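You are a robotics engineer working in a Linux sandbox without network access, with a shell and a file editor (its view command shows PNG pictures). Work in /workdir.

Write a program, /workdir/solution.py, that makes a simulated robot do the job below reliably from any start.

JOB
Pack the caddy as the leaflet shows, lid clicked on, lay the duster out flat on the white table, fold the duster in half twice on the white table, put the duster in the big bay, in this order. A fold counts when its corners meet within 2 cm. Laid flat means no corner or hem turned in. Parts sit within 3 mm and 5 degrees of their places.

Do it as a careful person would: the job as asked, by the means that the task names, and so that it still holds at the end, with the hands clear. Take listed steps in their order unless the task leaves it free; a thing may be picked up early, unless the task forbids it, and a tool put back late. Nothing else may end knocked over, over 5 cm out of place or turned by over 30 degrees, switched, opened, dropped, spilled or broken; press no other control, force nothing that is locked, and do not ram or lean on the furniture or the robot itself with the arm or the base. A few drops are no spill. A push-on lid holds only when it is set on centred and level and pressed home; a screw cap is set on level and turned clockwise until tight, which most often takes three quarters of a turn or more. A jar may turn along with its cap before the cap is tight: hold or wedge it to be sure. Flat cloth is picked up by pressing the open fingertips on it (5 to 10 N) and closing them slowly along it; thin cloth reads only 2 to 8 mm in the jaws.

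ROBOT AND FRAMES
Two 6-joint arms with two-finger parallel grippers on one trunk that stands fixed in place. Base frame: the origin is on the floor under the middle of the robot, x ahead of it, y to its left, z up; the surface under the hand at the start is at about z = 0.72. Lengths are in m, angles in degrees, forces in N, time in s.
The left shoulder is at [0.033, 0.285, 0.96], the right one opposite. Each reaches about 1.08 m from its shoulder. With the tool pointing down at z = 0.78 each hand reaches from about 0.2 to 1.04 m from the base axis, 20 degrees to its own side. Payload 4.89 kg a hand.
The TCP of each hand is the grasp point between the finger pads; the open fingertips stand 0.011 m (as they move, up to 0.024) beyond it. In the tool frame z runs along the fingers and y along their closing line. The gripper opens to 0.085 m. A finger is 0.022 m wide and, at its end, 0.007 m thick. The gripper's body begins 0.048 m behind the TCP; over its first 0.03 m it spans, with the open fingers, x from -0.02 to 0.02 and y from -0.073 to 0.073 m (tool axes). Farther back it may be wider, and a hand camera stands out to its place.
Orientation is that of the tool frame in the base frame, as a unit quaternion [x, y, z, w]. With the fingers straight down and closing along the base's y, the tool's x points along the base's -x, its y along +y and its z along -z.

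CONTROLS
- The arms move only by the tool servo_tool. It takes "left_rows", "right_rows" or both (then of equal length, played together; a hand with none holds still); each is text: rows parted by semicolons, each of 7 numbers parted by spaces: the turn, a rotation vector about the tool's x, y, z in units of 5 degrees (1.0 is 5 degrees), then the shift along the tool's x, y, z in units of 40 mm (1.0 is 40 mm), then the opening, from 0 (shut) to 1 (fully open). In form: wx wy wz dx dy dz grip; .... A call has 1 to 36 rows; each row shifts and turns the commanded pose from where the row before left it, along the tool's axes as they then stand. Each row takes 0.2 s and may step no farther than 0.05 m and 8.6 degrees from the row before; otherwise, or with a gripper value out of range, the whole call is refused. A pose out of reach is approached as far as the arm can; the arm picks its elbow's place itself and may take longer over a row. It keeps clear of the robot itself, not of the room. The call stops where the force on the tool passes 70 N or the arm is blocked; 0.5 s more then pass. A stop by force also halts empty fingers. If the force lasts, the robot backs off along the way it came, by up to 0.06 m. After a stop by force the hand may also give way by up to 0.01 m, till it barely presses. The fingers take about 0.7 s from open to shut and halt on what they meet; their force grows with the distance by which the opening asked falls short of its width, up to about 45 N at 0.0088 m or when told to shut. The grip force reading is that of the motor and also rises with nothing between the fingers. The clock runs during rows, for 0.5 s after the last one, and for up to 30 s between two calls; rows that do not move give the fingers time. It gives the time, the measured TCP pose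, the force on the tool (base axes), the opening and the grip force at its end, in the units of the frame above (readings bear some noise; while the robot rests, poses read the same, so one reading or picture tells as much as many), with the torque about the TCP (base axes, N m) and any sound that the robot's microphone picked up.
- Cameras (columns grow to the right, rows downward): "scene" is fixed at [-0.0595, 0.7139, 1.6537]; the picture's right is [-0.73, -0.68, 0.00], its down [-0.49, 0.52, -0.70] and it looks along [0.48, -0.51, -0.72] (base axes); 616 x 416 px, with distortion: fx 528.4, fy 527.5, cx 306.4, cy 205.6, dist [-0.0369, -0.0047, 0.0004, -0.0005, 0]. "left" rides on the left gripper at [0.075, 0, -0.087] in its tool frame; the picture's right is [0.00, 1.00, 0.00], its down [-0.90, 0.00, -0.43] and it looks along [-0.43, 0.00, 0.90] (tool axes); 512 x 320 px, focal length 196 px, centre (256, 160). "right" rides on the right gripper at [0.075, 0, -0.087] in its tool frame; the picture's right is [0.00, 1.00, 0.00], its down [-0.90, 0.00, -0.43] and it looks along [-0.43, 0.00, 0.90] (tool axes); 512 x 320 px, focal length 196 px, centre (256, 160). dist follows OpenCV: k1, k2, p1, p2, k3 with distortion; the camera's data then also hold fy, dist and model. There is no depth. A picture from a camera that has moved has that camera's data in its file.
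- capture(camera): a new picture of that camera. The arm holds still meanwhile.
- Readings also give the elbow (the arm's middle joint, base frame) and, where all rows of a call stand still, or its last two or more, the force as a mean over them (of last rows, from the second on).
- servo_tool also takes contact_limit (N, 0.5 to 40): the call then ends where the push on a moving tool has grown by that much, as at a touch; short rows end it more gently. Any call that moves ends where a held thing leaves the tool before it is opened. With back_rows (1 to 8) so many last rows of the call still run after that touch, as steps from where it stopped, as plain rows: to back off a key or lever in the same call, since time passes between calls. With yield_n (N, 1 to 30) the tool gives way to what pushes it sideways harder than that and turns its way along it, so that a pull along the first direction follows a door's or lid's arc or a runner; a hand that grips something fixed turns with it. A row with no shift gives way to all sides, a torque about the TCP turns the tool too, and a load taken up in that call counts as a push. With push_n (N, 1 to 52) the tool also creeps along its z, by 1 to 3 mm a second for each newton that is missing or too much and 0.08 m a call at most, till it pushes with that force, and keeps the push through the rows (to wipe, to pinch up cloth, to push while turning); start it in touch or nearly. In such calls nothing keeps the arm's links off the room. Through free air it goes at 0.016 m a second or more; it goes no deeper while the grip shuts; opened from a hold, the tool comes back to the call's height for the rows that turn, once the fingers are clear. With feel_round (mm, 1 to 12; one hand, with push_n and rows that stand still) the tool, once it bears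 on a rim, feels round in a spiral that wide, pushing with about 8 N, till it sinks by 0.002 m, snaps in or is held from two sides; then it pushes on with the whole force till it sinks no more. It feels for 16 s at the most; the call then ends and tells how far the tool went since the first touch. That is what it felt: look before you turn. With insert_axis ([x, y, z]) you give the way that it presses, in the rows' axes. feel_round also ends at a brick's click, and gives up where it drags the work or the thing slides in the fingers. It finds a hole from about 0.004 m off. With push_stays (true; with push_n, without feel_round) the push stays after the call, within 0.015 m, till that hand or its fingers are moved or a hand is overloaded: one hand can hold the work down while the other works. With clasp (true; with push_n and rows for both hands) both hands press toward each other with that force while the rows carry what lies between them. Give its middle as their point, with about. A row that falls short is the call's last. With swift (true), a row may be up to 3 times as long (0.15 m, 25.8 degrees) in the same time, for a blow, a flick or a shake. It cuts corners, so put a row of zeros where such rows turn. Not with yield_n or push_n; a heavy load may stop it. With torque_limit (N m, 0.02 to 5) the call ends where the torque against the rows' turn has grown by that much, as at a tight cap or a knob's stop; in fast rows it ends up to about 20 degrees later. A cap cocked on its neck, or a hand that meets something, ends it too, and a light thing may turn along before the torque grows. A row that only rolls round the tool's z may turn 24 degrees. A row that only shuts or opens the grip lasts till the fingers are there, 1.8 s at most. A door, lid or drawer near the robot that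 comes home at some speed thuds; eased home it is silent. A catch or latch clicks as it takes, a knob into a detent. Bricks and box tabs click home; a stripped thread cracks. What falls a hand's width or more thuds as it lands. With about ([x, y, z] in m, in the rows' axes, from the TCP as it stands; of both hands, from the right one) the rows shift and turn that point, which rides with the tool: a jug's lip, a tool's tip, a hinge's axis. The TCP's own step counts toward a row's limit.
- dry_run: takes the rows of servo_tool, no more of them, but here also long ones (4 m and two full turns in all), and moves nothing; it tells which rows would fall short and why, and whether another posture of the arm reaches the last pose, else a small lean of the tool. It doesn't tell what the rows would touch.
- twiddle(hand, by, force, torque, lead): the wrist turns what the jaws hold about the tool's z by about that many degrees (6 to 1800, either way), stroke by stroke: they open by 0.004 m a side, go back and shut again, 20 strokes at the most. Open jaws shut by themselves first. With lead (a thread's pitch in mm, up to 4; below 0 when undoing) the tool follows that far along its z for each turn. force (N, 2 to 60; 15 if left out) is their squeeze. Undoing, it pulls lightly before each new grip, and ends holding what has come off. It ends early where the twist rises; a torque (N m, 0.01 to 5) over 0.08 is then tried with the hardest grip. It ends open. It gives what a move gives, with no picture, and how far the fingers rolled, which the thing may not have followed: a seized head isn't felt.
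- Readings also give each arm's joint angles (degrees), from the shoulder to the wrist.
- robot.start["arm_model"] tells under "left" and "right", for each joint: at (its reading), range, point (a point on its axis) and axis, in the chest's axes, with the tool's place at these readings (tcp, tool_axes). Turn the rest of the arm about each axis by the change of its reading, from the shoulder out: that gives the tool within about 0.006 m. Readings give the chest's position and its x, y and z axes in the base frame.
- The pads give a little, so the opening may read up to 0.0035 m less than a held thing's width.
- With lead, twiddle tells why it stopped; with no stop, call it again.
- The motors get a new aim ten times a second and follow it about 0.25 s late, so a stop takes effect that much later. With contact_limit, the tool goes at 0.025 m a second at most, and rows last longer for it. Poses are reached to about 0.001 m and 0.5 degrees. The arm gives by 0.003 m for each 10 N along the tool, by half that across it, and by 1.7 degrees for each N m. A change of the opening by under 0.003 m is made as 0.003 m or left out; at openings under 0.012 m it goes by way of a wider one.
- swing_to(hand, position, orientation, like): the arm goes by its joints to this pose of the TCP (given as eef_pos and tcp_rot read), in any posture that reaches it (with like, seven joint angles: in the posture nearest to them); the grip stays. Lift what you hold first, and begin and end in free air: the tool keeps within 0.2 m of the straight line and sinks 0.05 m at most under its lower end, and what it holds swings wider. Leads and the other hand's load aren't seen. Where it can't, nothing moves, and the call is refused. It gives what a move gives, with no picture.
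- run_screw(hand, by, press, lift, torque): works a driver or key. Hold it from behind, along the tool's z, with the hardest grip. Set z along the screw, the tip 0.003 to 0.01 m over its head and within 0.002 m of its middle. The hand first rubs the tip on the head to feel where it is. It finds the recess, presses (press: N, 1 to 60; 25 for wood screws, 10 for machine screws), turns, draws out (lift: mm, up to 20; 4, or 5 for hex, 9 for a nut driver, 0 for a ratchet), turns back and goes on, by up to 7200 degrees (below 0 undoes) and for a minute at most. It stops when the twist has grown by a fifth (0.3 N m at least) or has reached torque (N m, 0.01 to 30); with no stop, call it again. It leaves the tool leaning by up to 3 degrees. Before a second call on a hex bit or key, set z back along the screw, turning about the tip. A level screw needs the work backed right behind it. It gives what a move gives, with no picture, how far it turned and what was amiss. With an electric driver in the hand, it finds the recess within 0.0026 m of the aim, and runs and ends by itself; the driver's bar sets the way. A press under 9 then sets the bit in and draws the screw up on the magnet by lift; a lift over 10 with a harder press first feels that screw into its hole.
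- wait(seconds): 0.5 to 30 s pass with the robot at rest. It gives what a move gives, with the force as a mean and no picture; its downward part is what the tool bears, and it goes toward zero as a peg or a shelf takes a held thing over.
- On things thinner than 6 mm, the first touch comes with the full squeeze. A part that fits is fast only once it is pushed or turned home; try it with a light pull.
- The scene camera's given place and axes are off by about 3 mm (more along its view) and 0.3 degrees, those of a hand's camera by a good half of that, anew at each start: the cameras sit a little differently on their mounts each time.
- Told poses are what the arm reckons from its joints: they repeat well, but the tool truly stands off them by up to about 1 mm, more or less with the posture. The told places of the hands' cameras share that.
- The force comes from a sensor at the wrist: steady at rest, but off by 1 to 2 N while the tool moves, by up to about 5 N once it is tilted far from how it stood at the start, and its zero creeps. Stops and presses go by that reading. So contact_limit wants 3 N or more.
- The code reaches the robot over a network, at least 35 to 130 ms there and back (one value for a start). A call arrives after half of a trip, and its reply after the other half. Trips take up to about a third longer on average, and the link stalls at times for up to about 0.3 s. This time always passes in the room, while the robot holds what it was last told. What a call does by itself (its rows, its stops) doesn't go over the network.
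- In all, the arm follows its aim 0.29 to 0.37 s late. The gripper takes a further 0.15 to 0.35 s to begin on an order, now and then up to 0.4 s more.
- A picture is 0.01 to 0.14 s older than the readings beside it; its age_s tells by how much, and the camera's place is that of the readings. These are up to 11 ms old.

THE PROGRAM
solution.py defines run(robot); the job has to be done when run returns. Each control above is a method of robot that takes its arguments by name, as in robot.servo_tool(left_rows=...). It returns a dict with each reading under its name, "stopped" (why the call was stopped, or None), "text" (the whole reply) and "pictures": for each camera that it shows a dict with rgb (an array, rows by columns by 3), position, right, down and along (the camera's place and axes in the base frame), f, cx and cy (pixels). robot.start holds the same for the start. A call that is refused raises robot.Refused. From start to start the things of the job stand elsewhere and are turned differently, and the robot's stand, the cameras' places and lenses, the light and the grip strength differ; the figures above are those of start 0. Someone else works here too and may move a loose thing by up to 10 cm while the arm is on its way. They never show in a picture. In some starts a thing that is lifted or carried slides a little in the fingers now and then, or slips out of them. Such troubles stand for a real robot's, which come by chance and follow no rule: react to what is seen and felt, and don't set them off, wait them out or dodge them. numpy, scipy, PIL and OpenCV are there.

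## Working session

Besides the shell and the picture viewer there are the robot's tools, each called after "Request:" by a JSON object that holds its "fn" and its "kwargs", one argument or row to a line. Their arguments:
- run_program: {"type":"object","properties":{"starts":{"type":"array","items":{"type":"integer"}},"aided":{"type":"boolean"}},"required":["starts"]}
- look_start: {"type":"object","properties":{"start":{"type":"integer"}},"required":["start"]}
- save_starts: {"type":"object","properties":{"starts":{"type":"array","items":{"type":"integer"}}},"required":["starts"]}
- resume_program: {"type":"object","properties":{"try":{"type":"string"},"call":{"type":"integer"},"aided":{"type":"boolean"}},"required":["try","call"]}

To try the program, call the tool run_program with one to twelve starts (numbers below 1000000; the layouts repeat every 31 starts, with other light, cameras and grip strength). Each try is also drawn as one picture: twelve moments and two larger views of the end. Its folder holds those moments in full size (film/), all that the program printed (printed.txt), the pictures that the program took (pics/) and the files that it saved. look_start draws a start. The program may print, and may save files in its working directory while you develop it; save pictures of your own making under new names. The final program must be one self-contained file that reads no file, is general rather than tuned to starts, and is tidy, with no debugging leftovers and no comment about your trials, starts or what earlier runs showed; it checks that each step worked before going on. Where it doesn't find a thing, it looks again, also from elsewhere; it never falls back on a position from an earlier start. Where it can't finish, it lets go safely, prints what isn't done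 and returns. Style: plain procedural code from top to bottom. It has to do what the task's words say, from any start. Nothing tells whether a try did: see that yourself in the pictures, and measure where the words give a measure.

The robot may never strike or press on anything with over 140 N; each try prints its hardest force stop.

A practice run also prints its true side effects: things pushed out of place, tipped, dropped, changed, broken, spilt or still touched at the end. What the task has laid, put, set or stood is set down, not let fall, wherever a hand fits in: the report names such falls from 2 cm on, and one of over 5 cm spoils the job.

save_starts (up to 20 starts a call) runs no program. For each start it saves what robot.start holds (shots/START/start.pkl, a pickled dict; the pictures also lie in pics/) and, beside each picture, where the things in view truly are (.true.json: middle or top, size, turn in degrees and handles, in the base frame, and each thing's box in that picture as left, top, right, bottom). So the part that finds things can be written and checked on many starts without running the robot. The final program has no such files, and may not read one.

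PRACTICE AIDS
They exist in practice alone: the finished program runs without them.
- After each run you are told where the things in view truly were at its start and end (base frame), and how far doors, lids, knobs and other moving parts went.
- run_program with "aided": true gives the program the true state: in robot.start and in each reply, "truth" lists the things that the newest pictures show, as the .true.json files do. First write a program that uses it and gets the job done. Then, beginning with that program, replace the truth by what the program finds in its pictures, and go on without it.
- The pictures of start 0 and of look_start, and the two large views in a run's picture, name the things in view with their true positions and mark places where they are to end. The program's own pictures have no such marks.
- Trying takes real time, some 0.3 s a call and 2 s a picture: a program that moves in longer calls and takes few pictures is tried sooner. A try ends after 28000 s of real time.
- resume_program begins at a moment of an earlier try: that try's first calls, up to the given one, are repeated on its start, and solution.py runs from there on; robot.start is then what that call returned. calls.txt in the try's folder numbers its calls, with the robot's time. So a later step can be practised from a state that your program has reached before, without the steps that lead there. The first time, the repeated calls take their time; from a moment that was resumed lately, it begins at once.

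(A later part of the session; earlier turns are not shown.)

View /workdir/view/a.png

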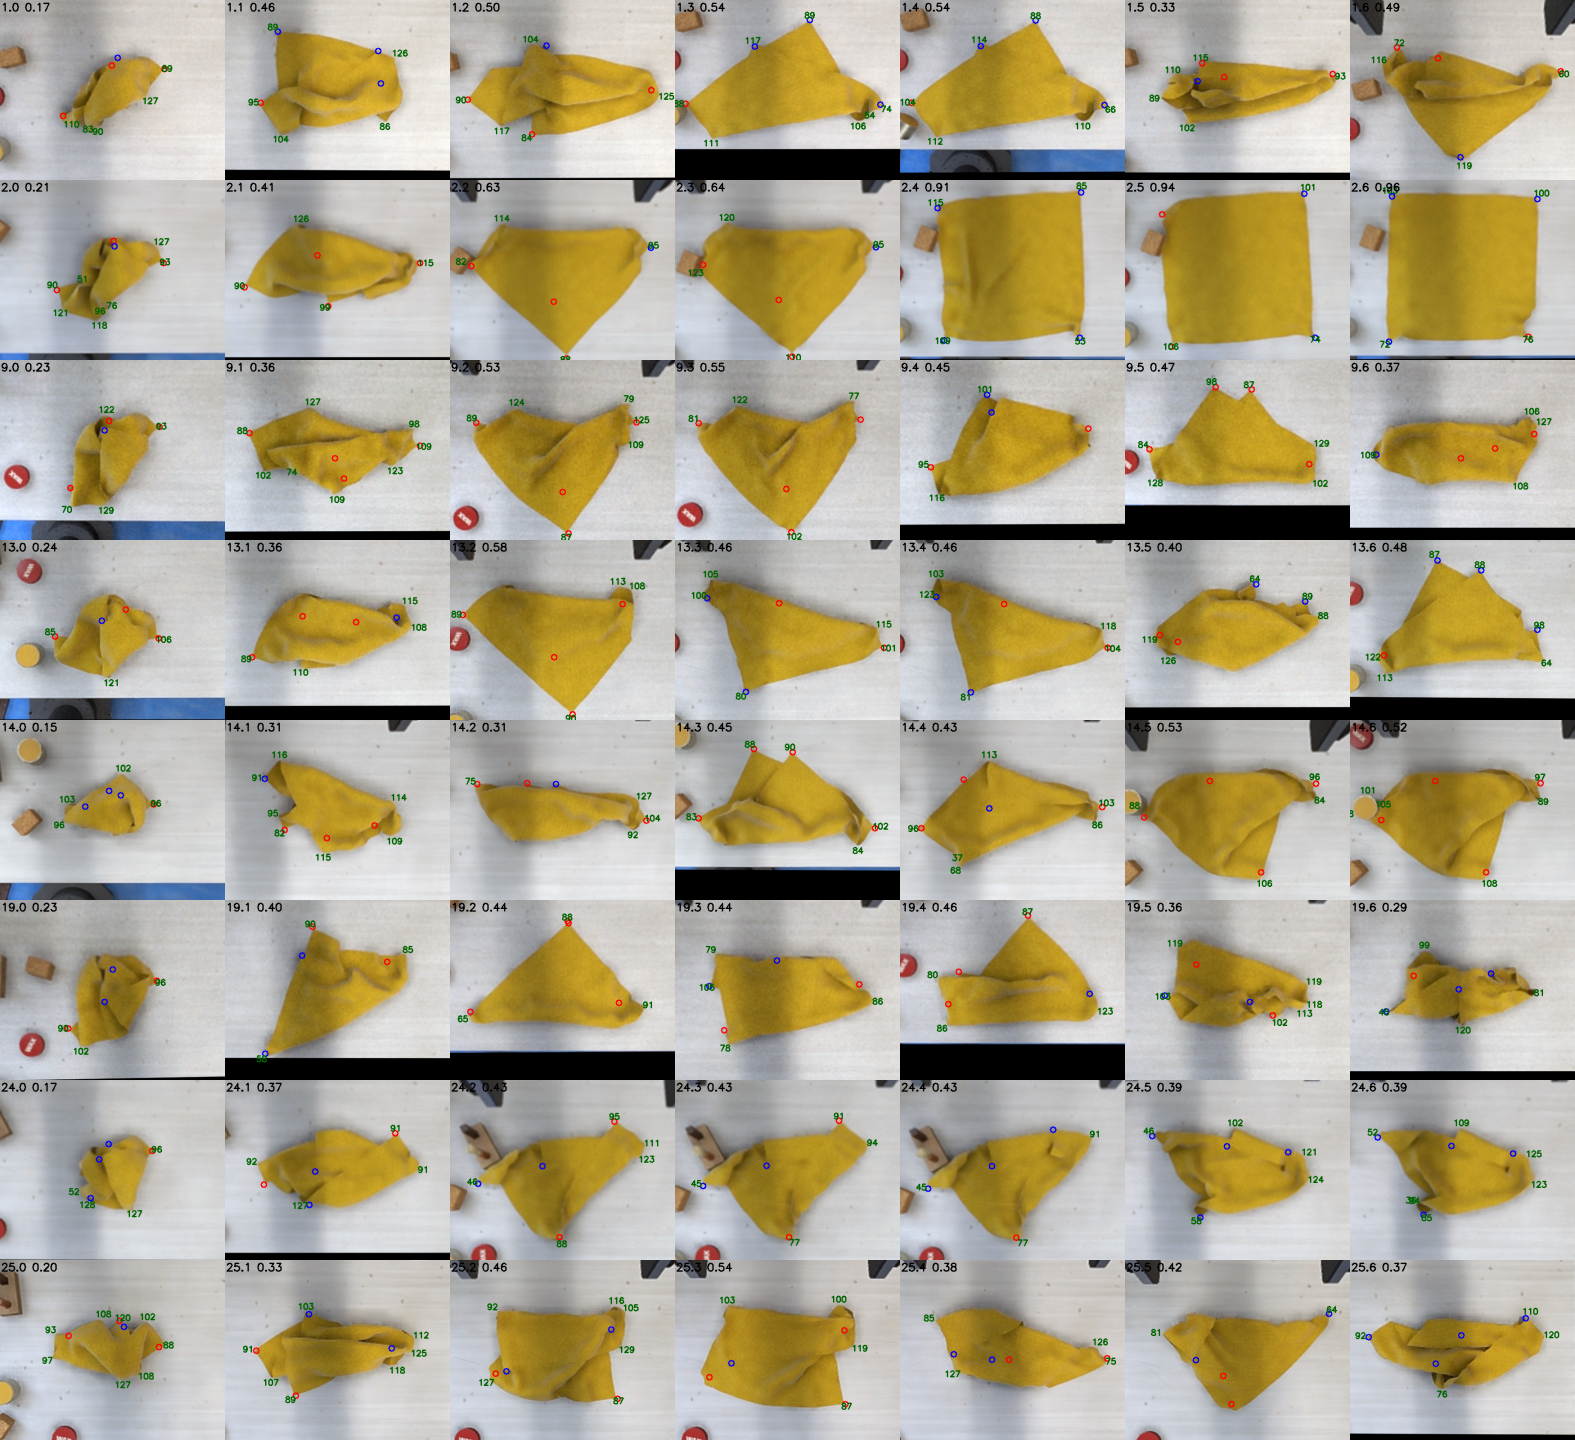

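```bash
cd /workdir && wc -l src/* dev/* && cat src/a_motion.py
```

```text
  216 src/a_motion.py
  101 src/b_pictures.py
   92 src/e_duster_look.py
  341 src/f_duster.py
   10 dev/build.py
   17 dev/env.py
   28 dev/geo.py
   18 dev/heaps.py
   80 dev/lib0.py
   17 dev/mont.py
   19 dev/tab.py
   18 dev/vc.py
   49 dev/wrap.py
   93 dev/x1.py
  111 dev/x2.py
   90 dev/x3.py
   19 dev/x4.py
 1319 total
"""Pack the polishing caddy, then lay out the duster, fold it twice and put it in the big bay."""
import math

import cv2
import numpy as np
from scipy import ndimage
from scipy.optimize import least_squares
from scipy.spatial.transform import Rotation

HANDS = ("left", "right")
SIDE = {"left": 1.0, "right": -1.0}
TABLE_Z = 0.72
FULL_OPEN = 0.085
CAMERA_ON_TOOL = np.array([0.075, 0.0, -0.087])

# What the program knows: the newest readings, what each hand was last told, and what it has seen.
now = {}


class Trouble(Exception):
    """A step that could not be done."""


# ---------------------------------------------------------------- geometry
# A pose is [x, y, z, yaw, lean x, lean y]: the TCP, the turn about the fingers' axis (0: closing
# along the base's y), and the degrees by which the fingers point ahead and to the left of down.

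def unit(v):
    v = np.asarray(v, float)
    return v / max(np.linalg.norm(v), 1e-12)


def length(v):
    return float(np.linalg.norm(v))


def heading(v):
    return math.degrees(math.atan2(v[1], v[0]))


def toward(degrees):
    return np.array([math.cos(math.radians(degrees)), math.sin(math.radians(degrees))])


def leftward(v):
    return np.array([-v[1], v[0]])


def wrap(angle, period=360.0):
    return (angle + period / 2) % period - period / 2


def turn(vector_in_degrees):
    return Rotation.from_rotvec(vector_in_degrees, degrees=True).as_matrix()


def pose(xy, z, yaw=0.0, lean=(0.0, 0.0)):
    return np.array([xy[0], xy[1], z, yaw, lean[0], lean[1]], float)


def raised(p, by):
    return p + [0, 0, by, 0, 0, 0]


def at_height(p, z):
    return raised(p, z - p[2])


def axes(p):
    return turn([p[5], -p[4], 0]) @ turn([0, 0, p[3]]) @ np.diag([-1.0, 1.0, -1.0])


def pose_from_axes(position, frame, near_yaw):
    z = frame[:, 2]
    lean = unit(z[:2]) * math.degrees(math.atan2(length(z[:2]), -z[2]))
    upright = turn([lean[1], -lean[0], 0]).T @ frame
    return pose(position, position[2], near_yaw + wrap(heading(-upright[:, 0]) - near_yaw), lean)


def tip_length(width):
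    """How far the fingertips stand beyond the TCP at an opening; they swing on an arc."""
    return math.sqrt(0.057 ** 2 - (width / 2 - 0.006) ** 2) - 0.0327


def arm_stretch(hand, p):
    """For a pose: how far the wrist is from the shoulder, and the angle of the last joint."""
    frame = axes(p)
    wrist = p[:3] - 0.242 * frame[:, 2] - now["shoulder"][hand]
    offset = math.degrees(math.asin(min(1.0, 0.134 / length(wrist[:2]))))
    ahead = toward(heading(wrist) + SIDE[hand] * offset)
    across = np.append(leftward(ahead), 0.0)
    link = unit(np.cross(frame[:, 2], across))
    inner = wrist - 0.1 * link
    roll = math.degrees(math.atan2(-link @ frame[:, 1], -link @ frame[:, 0]))
    rough = p[3] - heading(ahead)
    return math.hypot(inner[:2] @ ahead, inner[2]), rough + wrap(roll - rough)


def reachable(hand, p, margin=0.0):
    stretch, roll = arm_stretch(hand, p)
    return 0.2 < stretch < 0.805 - margin and abs(roll) < 168


def outward(hand, p):
    return unit(p[:2] - now["shoulder"][hand][:2])


def leaned_to_reach(hand, p, most=45):
    """The pose, with the fingers pointing away from the shoulder as far as is needed to reach it."""
    for extra in range(0, most + 1, 3):
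        leaned = np.concatenate([p[:4], p[4:] + extra * outward(hand, p)])
        if arm_stretch(hand, leaned)[0] < 0.8:
            break
    return leaned


# ---------------------------------------------------------------- moving

def note(reply):
    now.update({key: value for key, value in reply.items() if key != "pictures"})
    return reply


def where(hand):
    frame = Rotation.from_quat(now[hand + "_tcp_rot"]).as_matrix()
    return pose_from_axes(np.array(now[hand + "_eef_pos"]), frame, now["yaw"][hand])


def width(hand):
    return now[hand + "_grip_width"]


def force(hand):
    return np.array(now[hand + "_force"])


def row_text(a, b, opening):
    frame = axes(a)
    spin = Rotation.from_matrix(frame.T @ axes(b)).as_rotvec(degrees=True) / 5
    shift = frame.T @ (b[:3] - a[:3]) / 0.04
    return " ".join("%.5f" % v for v in (*spin, *shift, min(1.0, max(0.0, opening / FULL_OPEN))))


def play(robot, paths, **options):
    """Play, for each hand, a list of (pose, opening), one a row. Gives why it stopped, or None."""
    count = len(next(iter(paths.values())))
    last = {hand: where(hand) for hand in paths}
    for first in range(0, count, 36):
        rows = {}
        for hand, path in paths.items():
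            texts = []
            for p, opening in path[first:first + 36]:
                texts.append(row_text(last[hand], p, opening))
                last[hand], now["opening"][hand] = p, opening
            rows[hand + "_rows"] = ";".join(texts)
        began = {hand: where(hand)[3] for hand in paths}
        reply = note(robot.servo_tool(**rows, **options))
        for hand in paths:
            now["yaw"][hand] = (began[hand] + last[hand][3]) / 2
            now["yaw"][hand] = where(hand)[3]
        if reply["stopped"]:
            return reply["stopped"]
    return None


def move(robot, routes, speed=0.22, rest=0, opening=None, **options):
    """Move the hands together through their lists of poses, with a soft start and end."""
    routes = {hand: np.vstack([where(hand), route]) for hand, route in routes.items()}
    cost = np.zeros(len(next(iter(routes.values()))) - 1)
    for route in routes.values():
        legs = np.diff(route, axis=0)
        turning = np.abs(legs[:, 3]) + np.linalg.norm(legs[:, 4:], axis=1)
        cost = np.maximum(cost, np.maximum(np.linalg.norm(legs[:, :3], axis=1) / (0.2 * speed), turning / 8.3))
    marks = np.concatenate([[0.0], np.cumsum(cost + 1e-6)])
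    strides = np.ones(max(1, math.ceil(marks[-1])))
    if marks[-1] > 2:
        strides = np.concatenate([[0.5], strides[1:], [0.5]])
    times = np.cumsum(np.concatenate([strides, np.zeros(rest)])) / strides.sum() * marks[-1]
    paths = {}
    for hand, route in routes.items():
        gap = now["opening"][hand] if opening is None else opening
        paths[hand] = [(p, gap) for p in np.stack([np.interp(times, marks, c) for c in route.T], 1)]
    return play(robot, paths, **options)


def miss(hand, p):
    """How far the hand is from a pose, with 1 degree counted as 1 mm."""
    error = where(hand) - p
    return max(length(error[:3]), length(error[3:]) / 1000)


def go(robot, routes, **options):
    """Move through free air and make sure that the hands got there."""
    stopped = move(robot, routes, **options)
    ends = {hand: np.atleast_2d(route)[-1] for hand, route in routes.items()}
    if not stopped and any(miss(hand, end) > 0.006 for hand, end in ends.items()):
        stopped = move(robot, ends, **{**options, "rest": 1})
    if stopped or any(miss(hand, end) > 0.008 for hand, end in ends.items()):
        raise Trouble("the arm did not get where it was sent" + (" (%s)" % stopped if stopped else ""))


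def set_jaws(robot, hands, opening, rows=1, **options):
    paths = {}
    for hand in hands:
        gaps = np.linspace(min(width(hand), FULL_OPEN), opening, rows + 1)[1:]
        paths[hand] = [(where(hand), gap) for gap in gaps]
    return play(robot, paths, **options)


def begin(robot):
    now.clear()
    note(robot.start)
    now["yaw"] = {hand: 0.0 for hand in HANDS}
    now["opening"] = {hand: FULL_OPEN for hand in HANDS}
    chest = np.array(robot.start["chest position"])
    now["shoulder"] = {hand: chest + [0.06, 0.42 * SIDE[hand], 0.0] for hand in HANDS}
```

```bash
cd /workdir && cat src/b_pictures.py src/e_duster_look.py
```

```text
# ---------------------------------------------------------------- pictures

def snap(robot, hand):
    """A picture from a hand's camera, with the hand's pose and a mask of what its gripper leaves free."""
    view = dict(robot.capture(camera=hand)["pictures"][hand])
    view["hand"], view["pose"], view["width"] = hand, where(hand), width(hand)
    view["free"] = gripper_free(view)
    view["colour"] = balanced(view)
    return view


def gripper_free(view):
    """Where in a hand's picture the gripper itself is not."""
    rows, columns = view["rgb"].shape[:2]
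    half = view["width"] / 2
    reach = tip_length(view["width"])
    hidden = np.zeros((rows, columns), np.uint8)
    frame, tcp = axes(view["pose"]), view["pose"][:3]
    pad = [(x, y, z) for x in (-0.014, 0.014) for y in (half - 0.003, half + 0.011) for z in (reach + 0.003, -0.02)]
    link = [(x, y, z) for x in (-0.016, 0.018) for y, z in ((half - 0.003, reach - 0.03), (half + 0.022, reach - 0.026),
                                                           (0.075, -0.06), (0.012, -0.055))]
    body = [(x, y, z) for x in (-0.03, 0.022) for y in (0.0, 0.045) for z in (-0.046, -0.06)]
    for part in (pad, link, body):
        for side in (-1, 1):
            points = project(view, tcp + (np.array(part) * [1, side, 1]) @ frame.T)
            cv2.fillConvexPoly(hidden, cv2.convexHull(np.round(points).astype(np.int32)), 1)
    return hidden == 0


def balanced(view):
    """The picture's colours, scaled so that the white table reads about (1, 1, 1)."""
    rgb = view["rgb"].astype(np.float32)
    pixels = rgb[view["free"]][::7]
    red, green, blue = pixels.T
    total = red + green + blue + 1
    pale = (np.abs((red - blue) / total - 0.04) < 0.085) & (np.abs((2 * green - red - blue) / total) < 0.05) & (blue > 70)
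    if pale.mean() > 0.1:
        now["white", view["hand"]] = np.median(pixels[pale], axis=0)
    return rgb / now.get(("white", view["hand"]), np.float32([195, 183, 170]))


def project(view, points):
    """The pixels (column, row) at which points of the base frame show."""
    d = np.asarray(points, float) - view["position"]
    depth = np.maximum(d @ view["along"], 1e-3)
    return np.stack([view["f"] * (d @ view["right"]) / depth + view["cx"] - 0.5,
                     view["f"] * (d @ view["down"]) / depth + view["cy"] - 0.5], -1)


def on_level(view, pixels, z):
    """The points at height z that show at these pixels."""
    pixels = np.asarray(pixels, float)
    rays = (view["along"] + (pixels[..., :1] + 0.5 - view["cx"]) / view["f"] * view["right"]
            + (pixels[..., 1:] + 0.5 - view["cy"]) / view["f"] * view["down"])
    return view["position"] + rays * (z - view["position"][2]) / np.minimum(rays[..., 2:], -1e-3)


def make_grid(low, high, cell):
    """A map of the table: rows run along x and columns along y."""
    shape = np.ceil((np.array(high[:2]) - low[:2]) / cell).astype(int)
    return {"low": np.array(low[:2], float), "cell": cell, "shape": tuple(shape)}


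def grid_places(grid, cells=None):
    cells = np.moveaxis(np.indices(grid["shape"]), 0, -1) if cells is None else np.asarray(cells, float)
    return grid["low"] + cells * grid["cell"]


def grid_sample(grid, values, places, outside=0.0):
    cells = (np.asarray(places, float)[..., :2] - grid["low"]) / grid["cell"]
    return ndimage.map_coordinates(values.astype(np.float32), np.moveaxis(np.atleast_2d(cells), -1, 0),
                                   order=1, cval=outside)


def with_height(places, z):
    places = np.asarray(places, float)[..., :2]
    return np.concatenate([places, np.full(places.shape[:-1] + (1,), z)], -1)


def from_above(view, grid, z):
    """A picture redrawn on a map at height z, and the cells that it really shows."""
    pixels = project(view, with_height(grid_places(grid), z)).astype(np.float32)
    colour = cv2.remap(view["colour"], pixels[..., 0], pixels[..., 1], cv2.INTER_LINEAR)
    seen = cv2.remap(view["free"].astype(np.float32), pixels[..., 0], pixels[..., 1], cv2.INTER_LINEAR) > 0.999
    return colour, seen


def viewpoint(hand, target, height, yaw=0.0, slant=0.0):
    """A pose from which the camera, this high over the target, has it in the picture's clear upper part."""
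    ahead = toward(yaw)
    for back in np.arange(0.0, 0.5, 0.03):
        away = unit(np.array(target[:2]) - now["shoulder"][hand][:2])
        camera = np.append(target[:2] - ahead * height * math.tan(math.radians(slant)) - away * back, TABLE_Z + height)
        sight = np.array(target[:2]) - camera[:2]
        p = pose(camera, 0.0, yaw, unit(sight) * math.degrees(math.atan2(length(sight), height)) - 10 * ahead)
        p[:3] = camera - axes(p) @ CAMERA_ON_TOOL
        if arm_stretch(hand, p)[0] < 0.8:
            break
    return p


# ---------------------------------------------------------------- seeing the duster

DUSTER_SIDE = 0.3
CLOTH_Z = TABLE_Z + 0.002


def yellowness(colour):
    """About 0 on the table and 1 on the duster."""
    red, green, blue = np.moveaxis(colour, -1, 0)
    depth = (green - blue) / (green + blue + 0.05)
    hue = (red - green) / np.maximum(red - blue, 0.02)
    return np.clip(depth / 0.6, 0, 1) * np.clip((0.5 - hue) / 0.1, 0, 1)


def duster_outline(views, middle, half=0.36):
    """The duster's outline on the table as points 1 mm apart, anticlockwise; None if it does not show."""
    grid = make_grid(middle - half, middle + half, 0.001)
    least, seen = np.ones(grid["shape"], np.float32), np.zeros(grid["shape"], bool)
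    for view in views:
        colour, shown = from_above(view, grid, CLOTH_Z)
        least = np.where(shown, np.minimum(least, yellowness(colour)), least)
        seen |= shown
    mask = (cv2.GaussianBlur(least * seen, (0, 0), 1.0) > 0.4).astype(np.uint8)
    contours = cv2.findContours(mask, cv2.RETR_EXTERNAL, cv2.CHAIN_APPROX_NONE)[0]
    if not contours or max(map(cv2.contourArea, contours)) < 5000:
        return None
    contour = max(contours, key=cv2.contourArea)
    points = ndimage.gaussian_filter1d(grid_places(grid, contour[:, 0, ::-1]), 1.5, axis=0, mode="wrap")
    points = points if signed_area(points) > 0 else points[::-1]
    closed = np.vstack([points, points[:1]])
    run = np.concatenate([[0], np.cumsum(np.linalg.norm(np.diff(closed, axis=0), axis=1))])
    return np.stack([np.interp(np.arange(0, run[-1], 0.001), run, c) for c in closed.T], 1)


def signed_area(points):
    following = np.roll(points, -1, axis=0)
    return 0.5 * float(np.sum(points[:, 0] * following[:, 1] - points[:, 1] * following[:, 0]))


def fit_line(points):
    """A line's middle, its direction from the first point to the last, and the worst misfit."""
    middle = points.mean(0)
    direction = np.linalg.svd(points - middle, full_matrices=False)[2][0]
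    direction = direction * np.sign(direction @ (points[-1] - points[0]))
    return middle, direction, float(np.abs((points - middle) @ leftward(direction)).max())


def crossing(a, along_a, b, along_b):
    return a + along_a * ((b - a) @ leftward(along_b)) / (along_a @ leftward(along_b))


def outline_corners(outline):
    """The outline's points that jut out, each with its angle, its bluntness and its two hems."""
    count = len(outline)
    before, after = np.roll(outline, 16, axis=0) - outline, np.roll(outline, -16, axis=0) - outline
    angles = np.degrees(np.arctan2(after[:, 0] * before[:, 1] - after[:, 1] * before[:, 0], (after * before).sum(1))) % 360
    corners = []
    for i in np.flatnonzero((angles == ndimage.minimum_filter1d(angles, 25, mode="wrap")) & (angles < 150)):
        sides = [outline[(i + way * np.arange(min(320, count // 2))) % count] for way in (1, -1)]
        lines = [fit_line(side[4:28]) for side in sides]
        angle = (heading(lines[1][1]) - heading(lines[0][1])) % 360
        if not 15 < angle < 160:
            continue
        tip = crossing(*lines[0][:2], *lines[1][:2])
        hems = [next((n for n in range(20, len(side), 5) if fit_line(side[4:n])[2] > 0.0025), len(side)) / 1000 for side in sides]
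        corners.append({"index": i, "point": outline[i], "tip": tip, "angle": angle, "out": -unit(lines[0][1] + lines[1][1]),
                        "blunt": float(np.linalg.norm(outline - tip, axis=1).min()), "crooked": max(lines[0][2], lines[1][2]),
                        "hems": hems, "ways": [lines[0][1], lines[1][1]]})
    return corners


def fit_sheet(outline):
    """The four-sided figure that the outline follows, and how far the cloth falls short of it."""
    box = cv2.boxPoints(cv2.minAreaRect(outline.astype(np.float32))).astype(float)
    corners = box if signed_area(box) > 0 else box[::-1]
    for band in (0.03, 0.012, 0.006):
        lines = []
        for a, b in zip(corners, np.roll(corners, -1, axis=0)):
            along, across = (outline - a) @ unit(b - a) / length(b - a), (outline - a) @ leftward(unit(b - a))
            near = (along > 0.1) & (along < 0.9) & (np.abs(across) < band)
            lines.append(fit_line(outline[near][np.argsort(along[near])])[:2] if near.sum() > 30 else (a, unit(b - a)))
        fitted = np.array([crossing(*lines[i - 1], *lines[i]) for i in range(4)])
        if np.abs(fitted - corners).max() < 0.04:
            corners = fitted
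    following = np.roll(corners, -1, axis=0)
    hems = [a + np.linspace(0.15, 0.85, 30)[:, None] * (b - a) for a, b in zip(corners, following)]
    return {"corners": corners, "middle": corners.mean(0), "sides": np.linalg.norm(following - corners, axis=1),
            "area": signed_area(outline), "outline": outline,
            "corner gaps": np.array([np.linalg.norm(outline - c, axis=1).min() for c in corners]),
            "hem gaps": np.array([np.linalg.norm(outline[:, None] - hem, axis=2).min(0).max() for hem in hems])}
```

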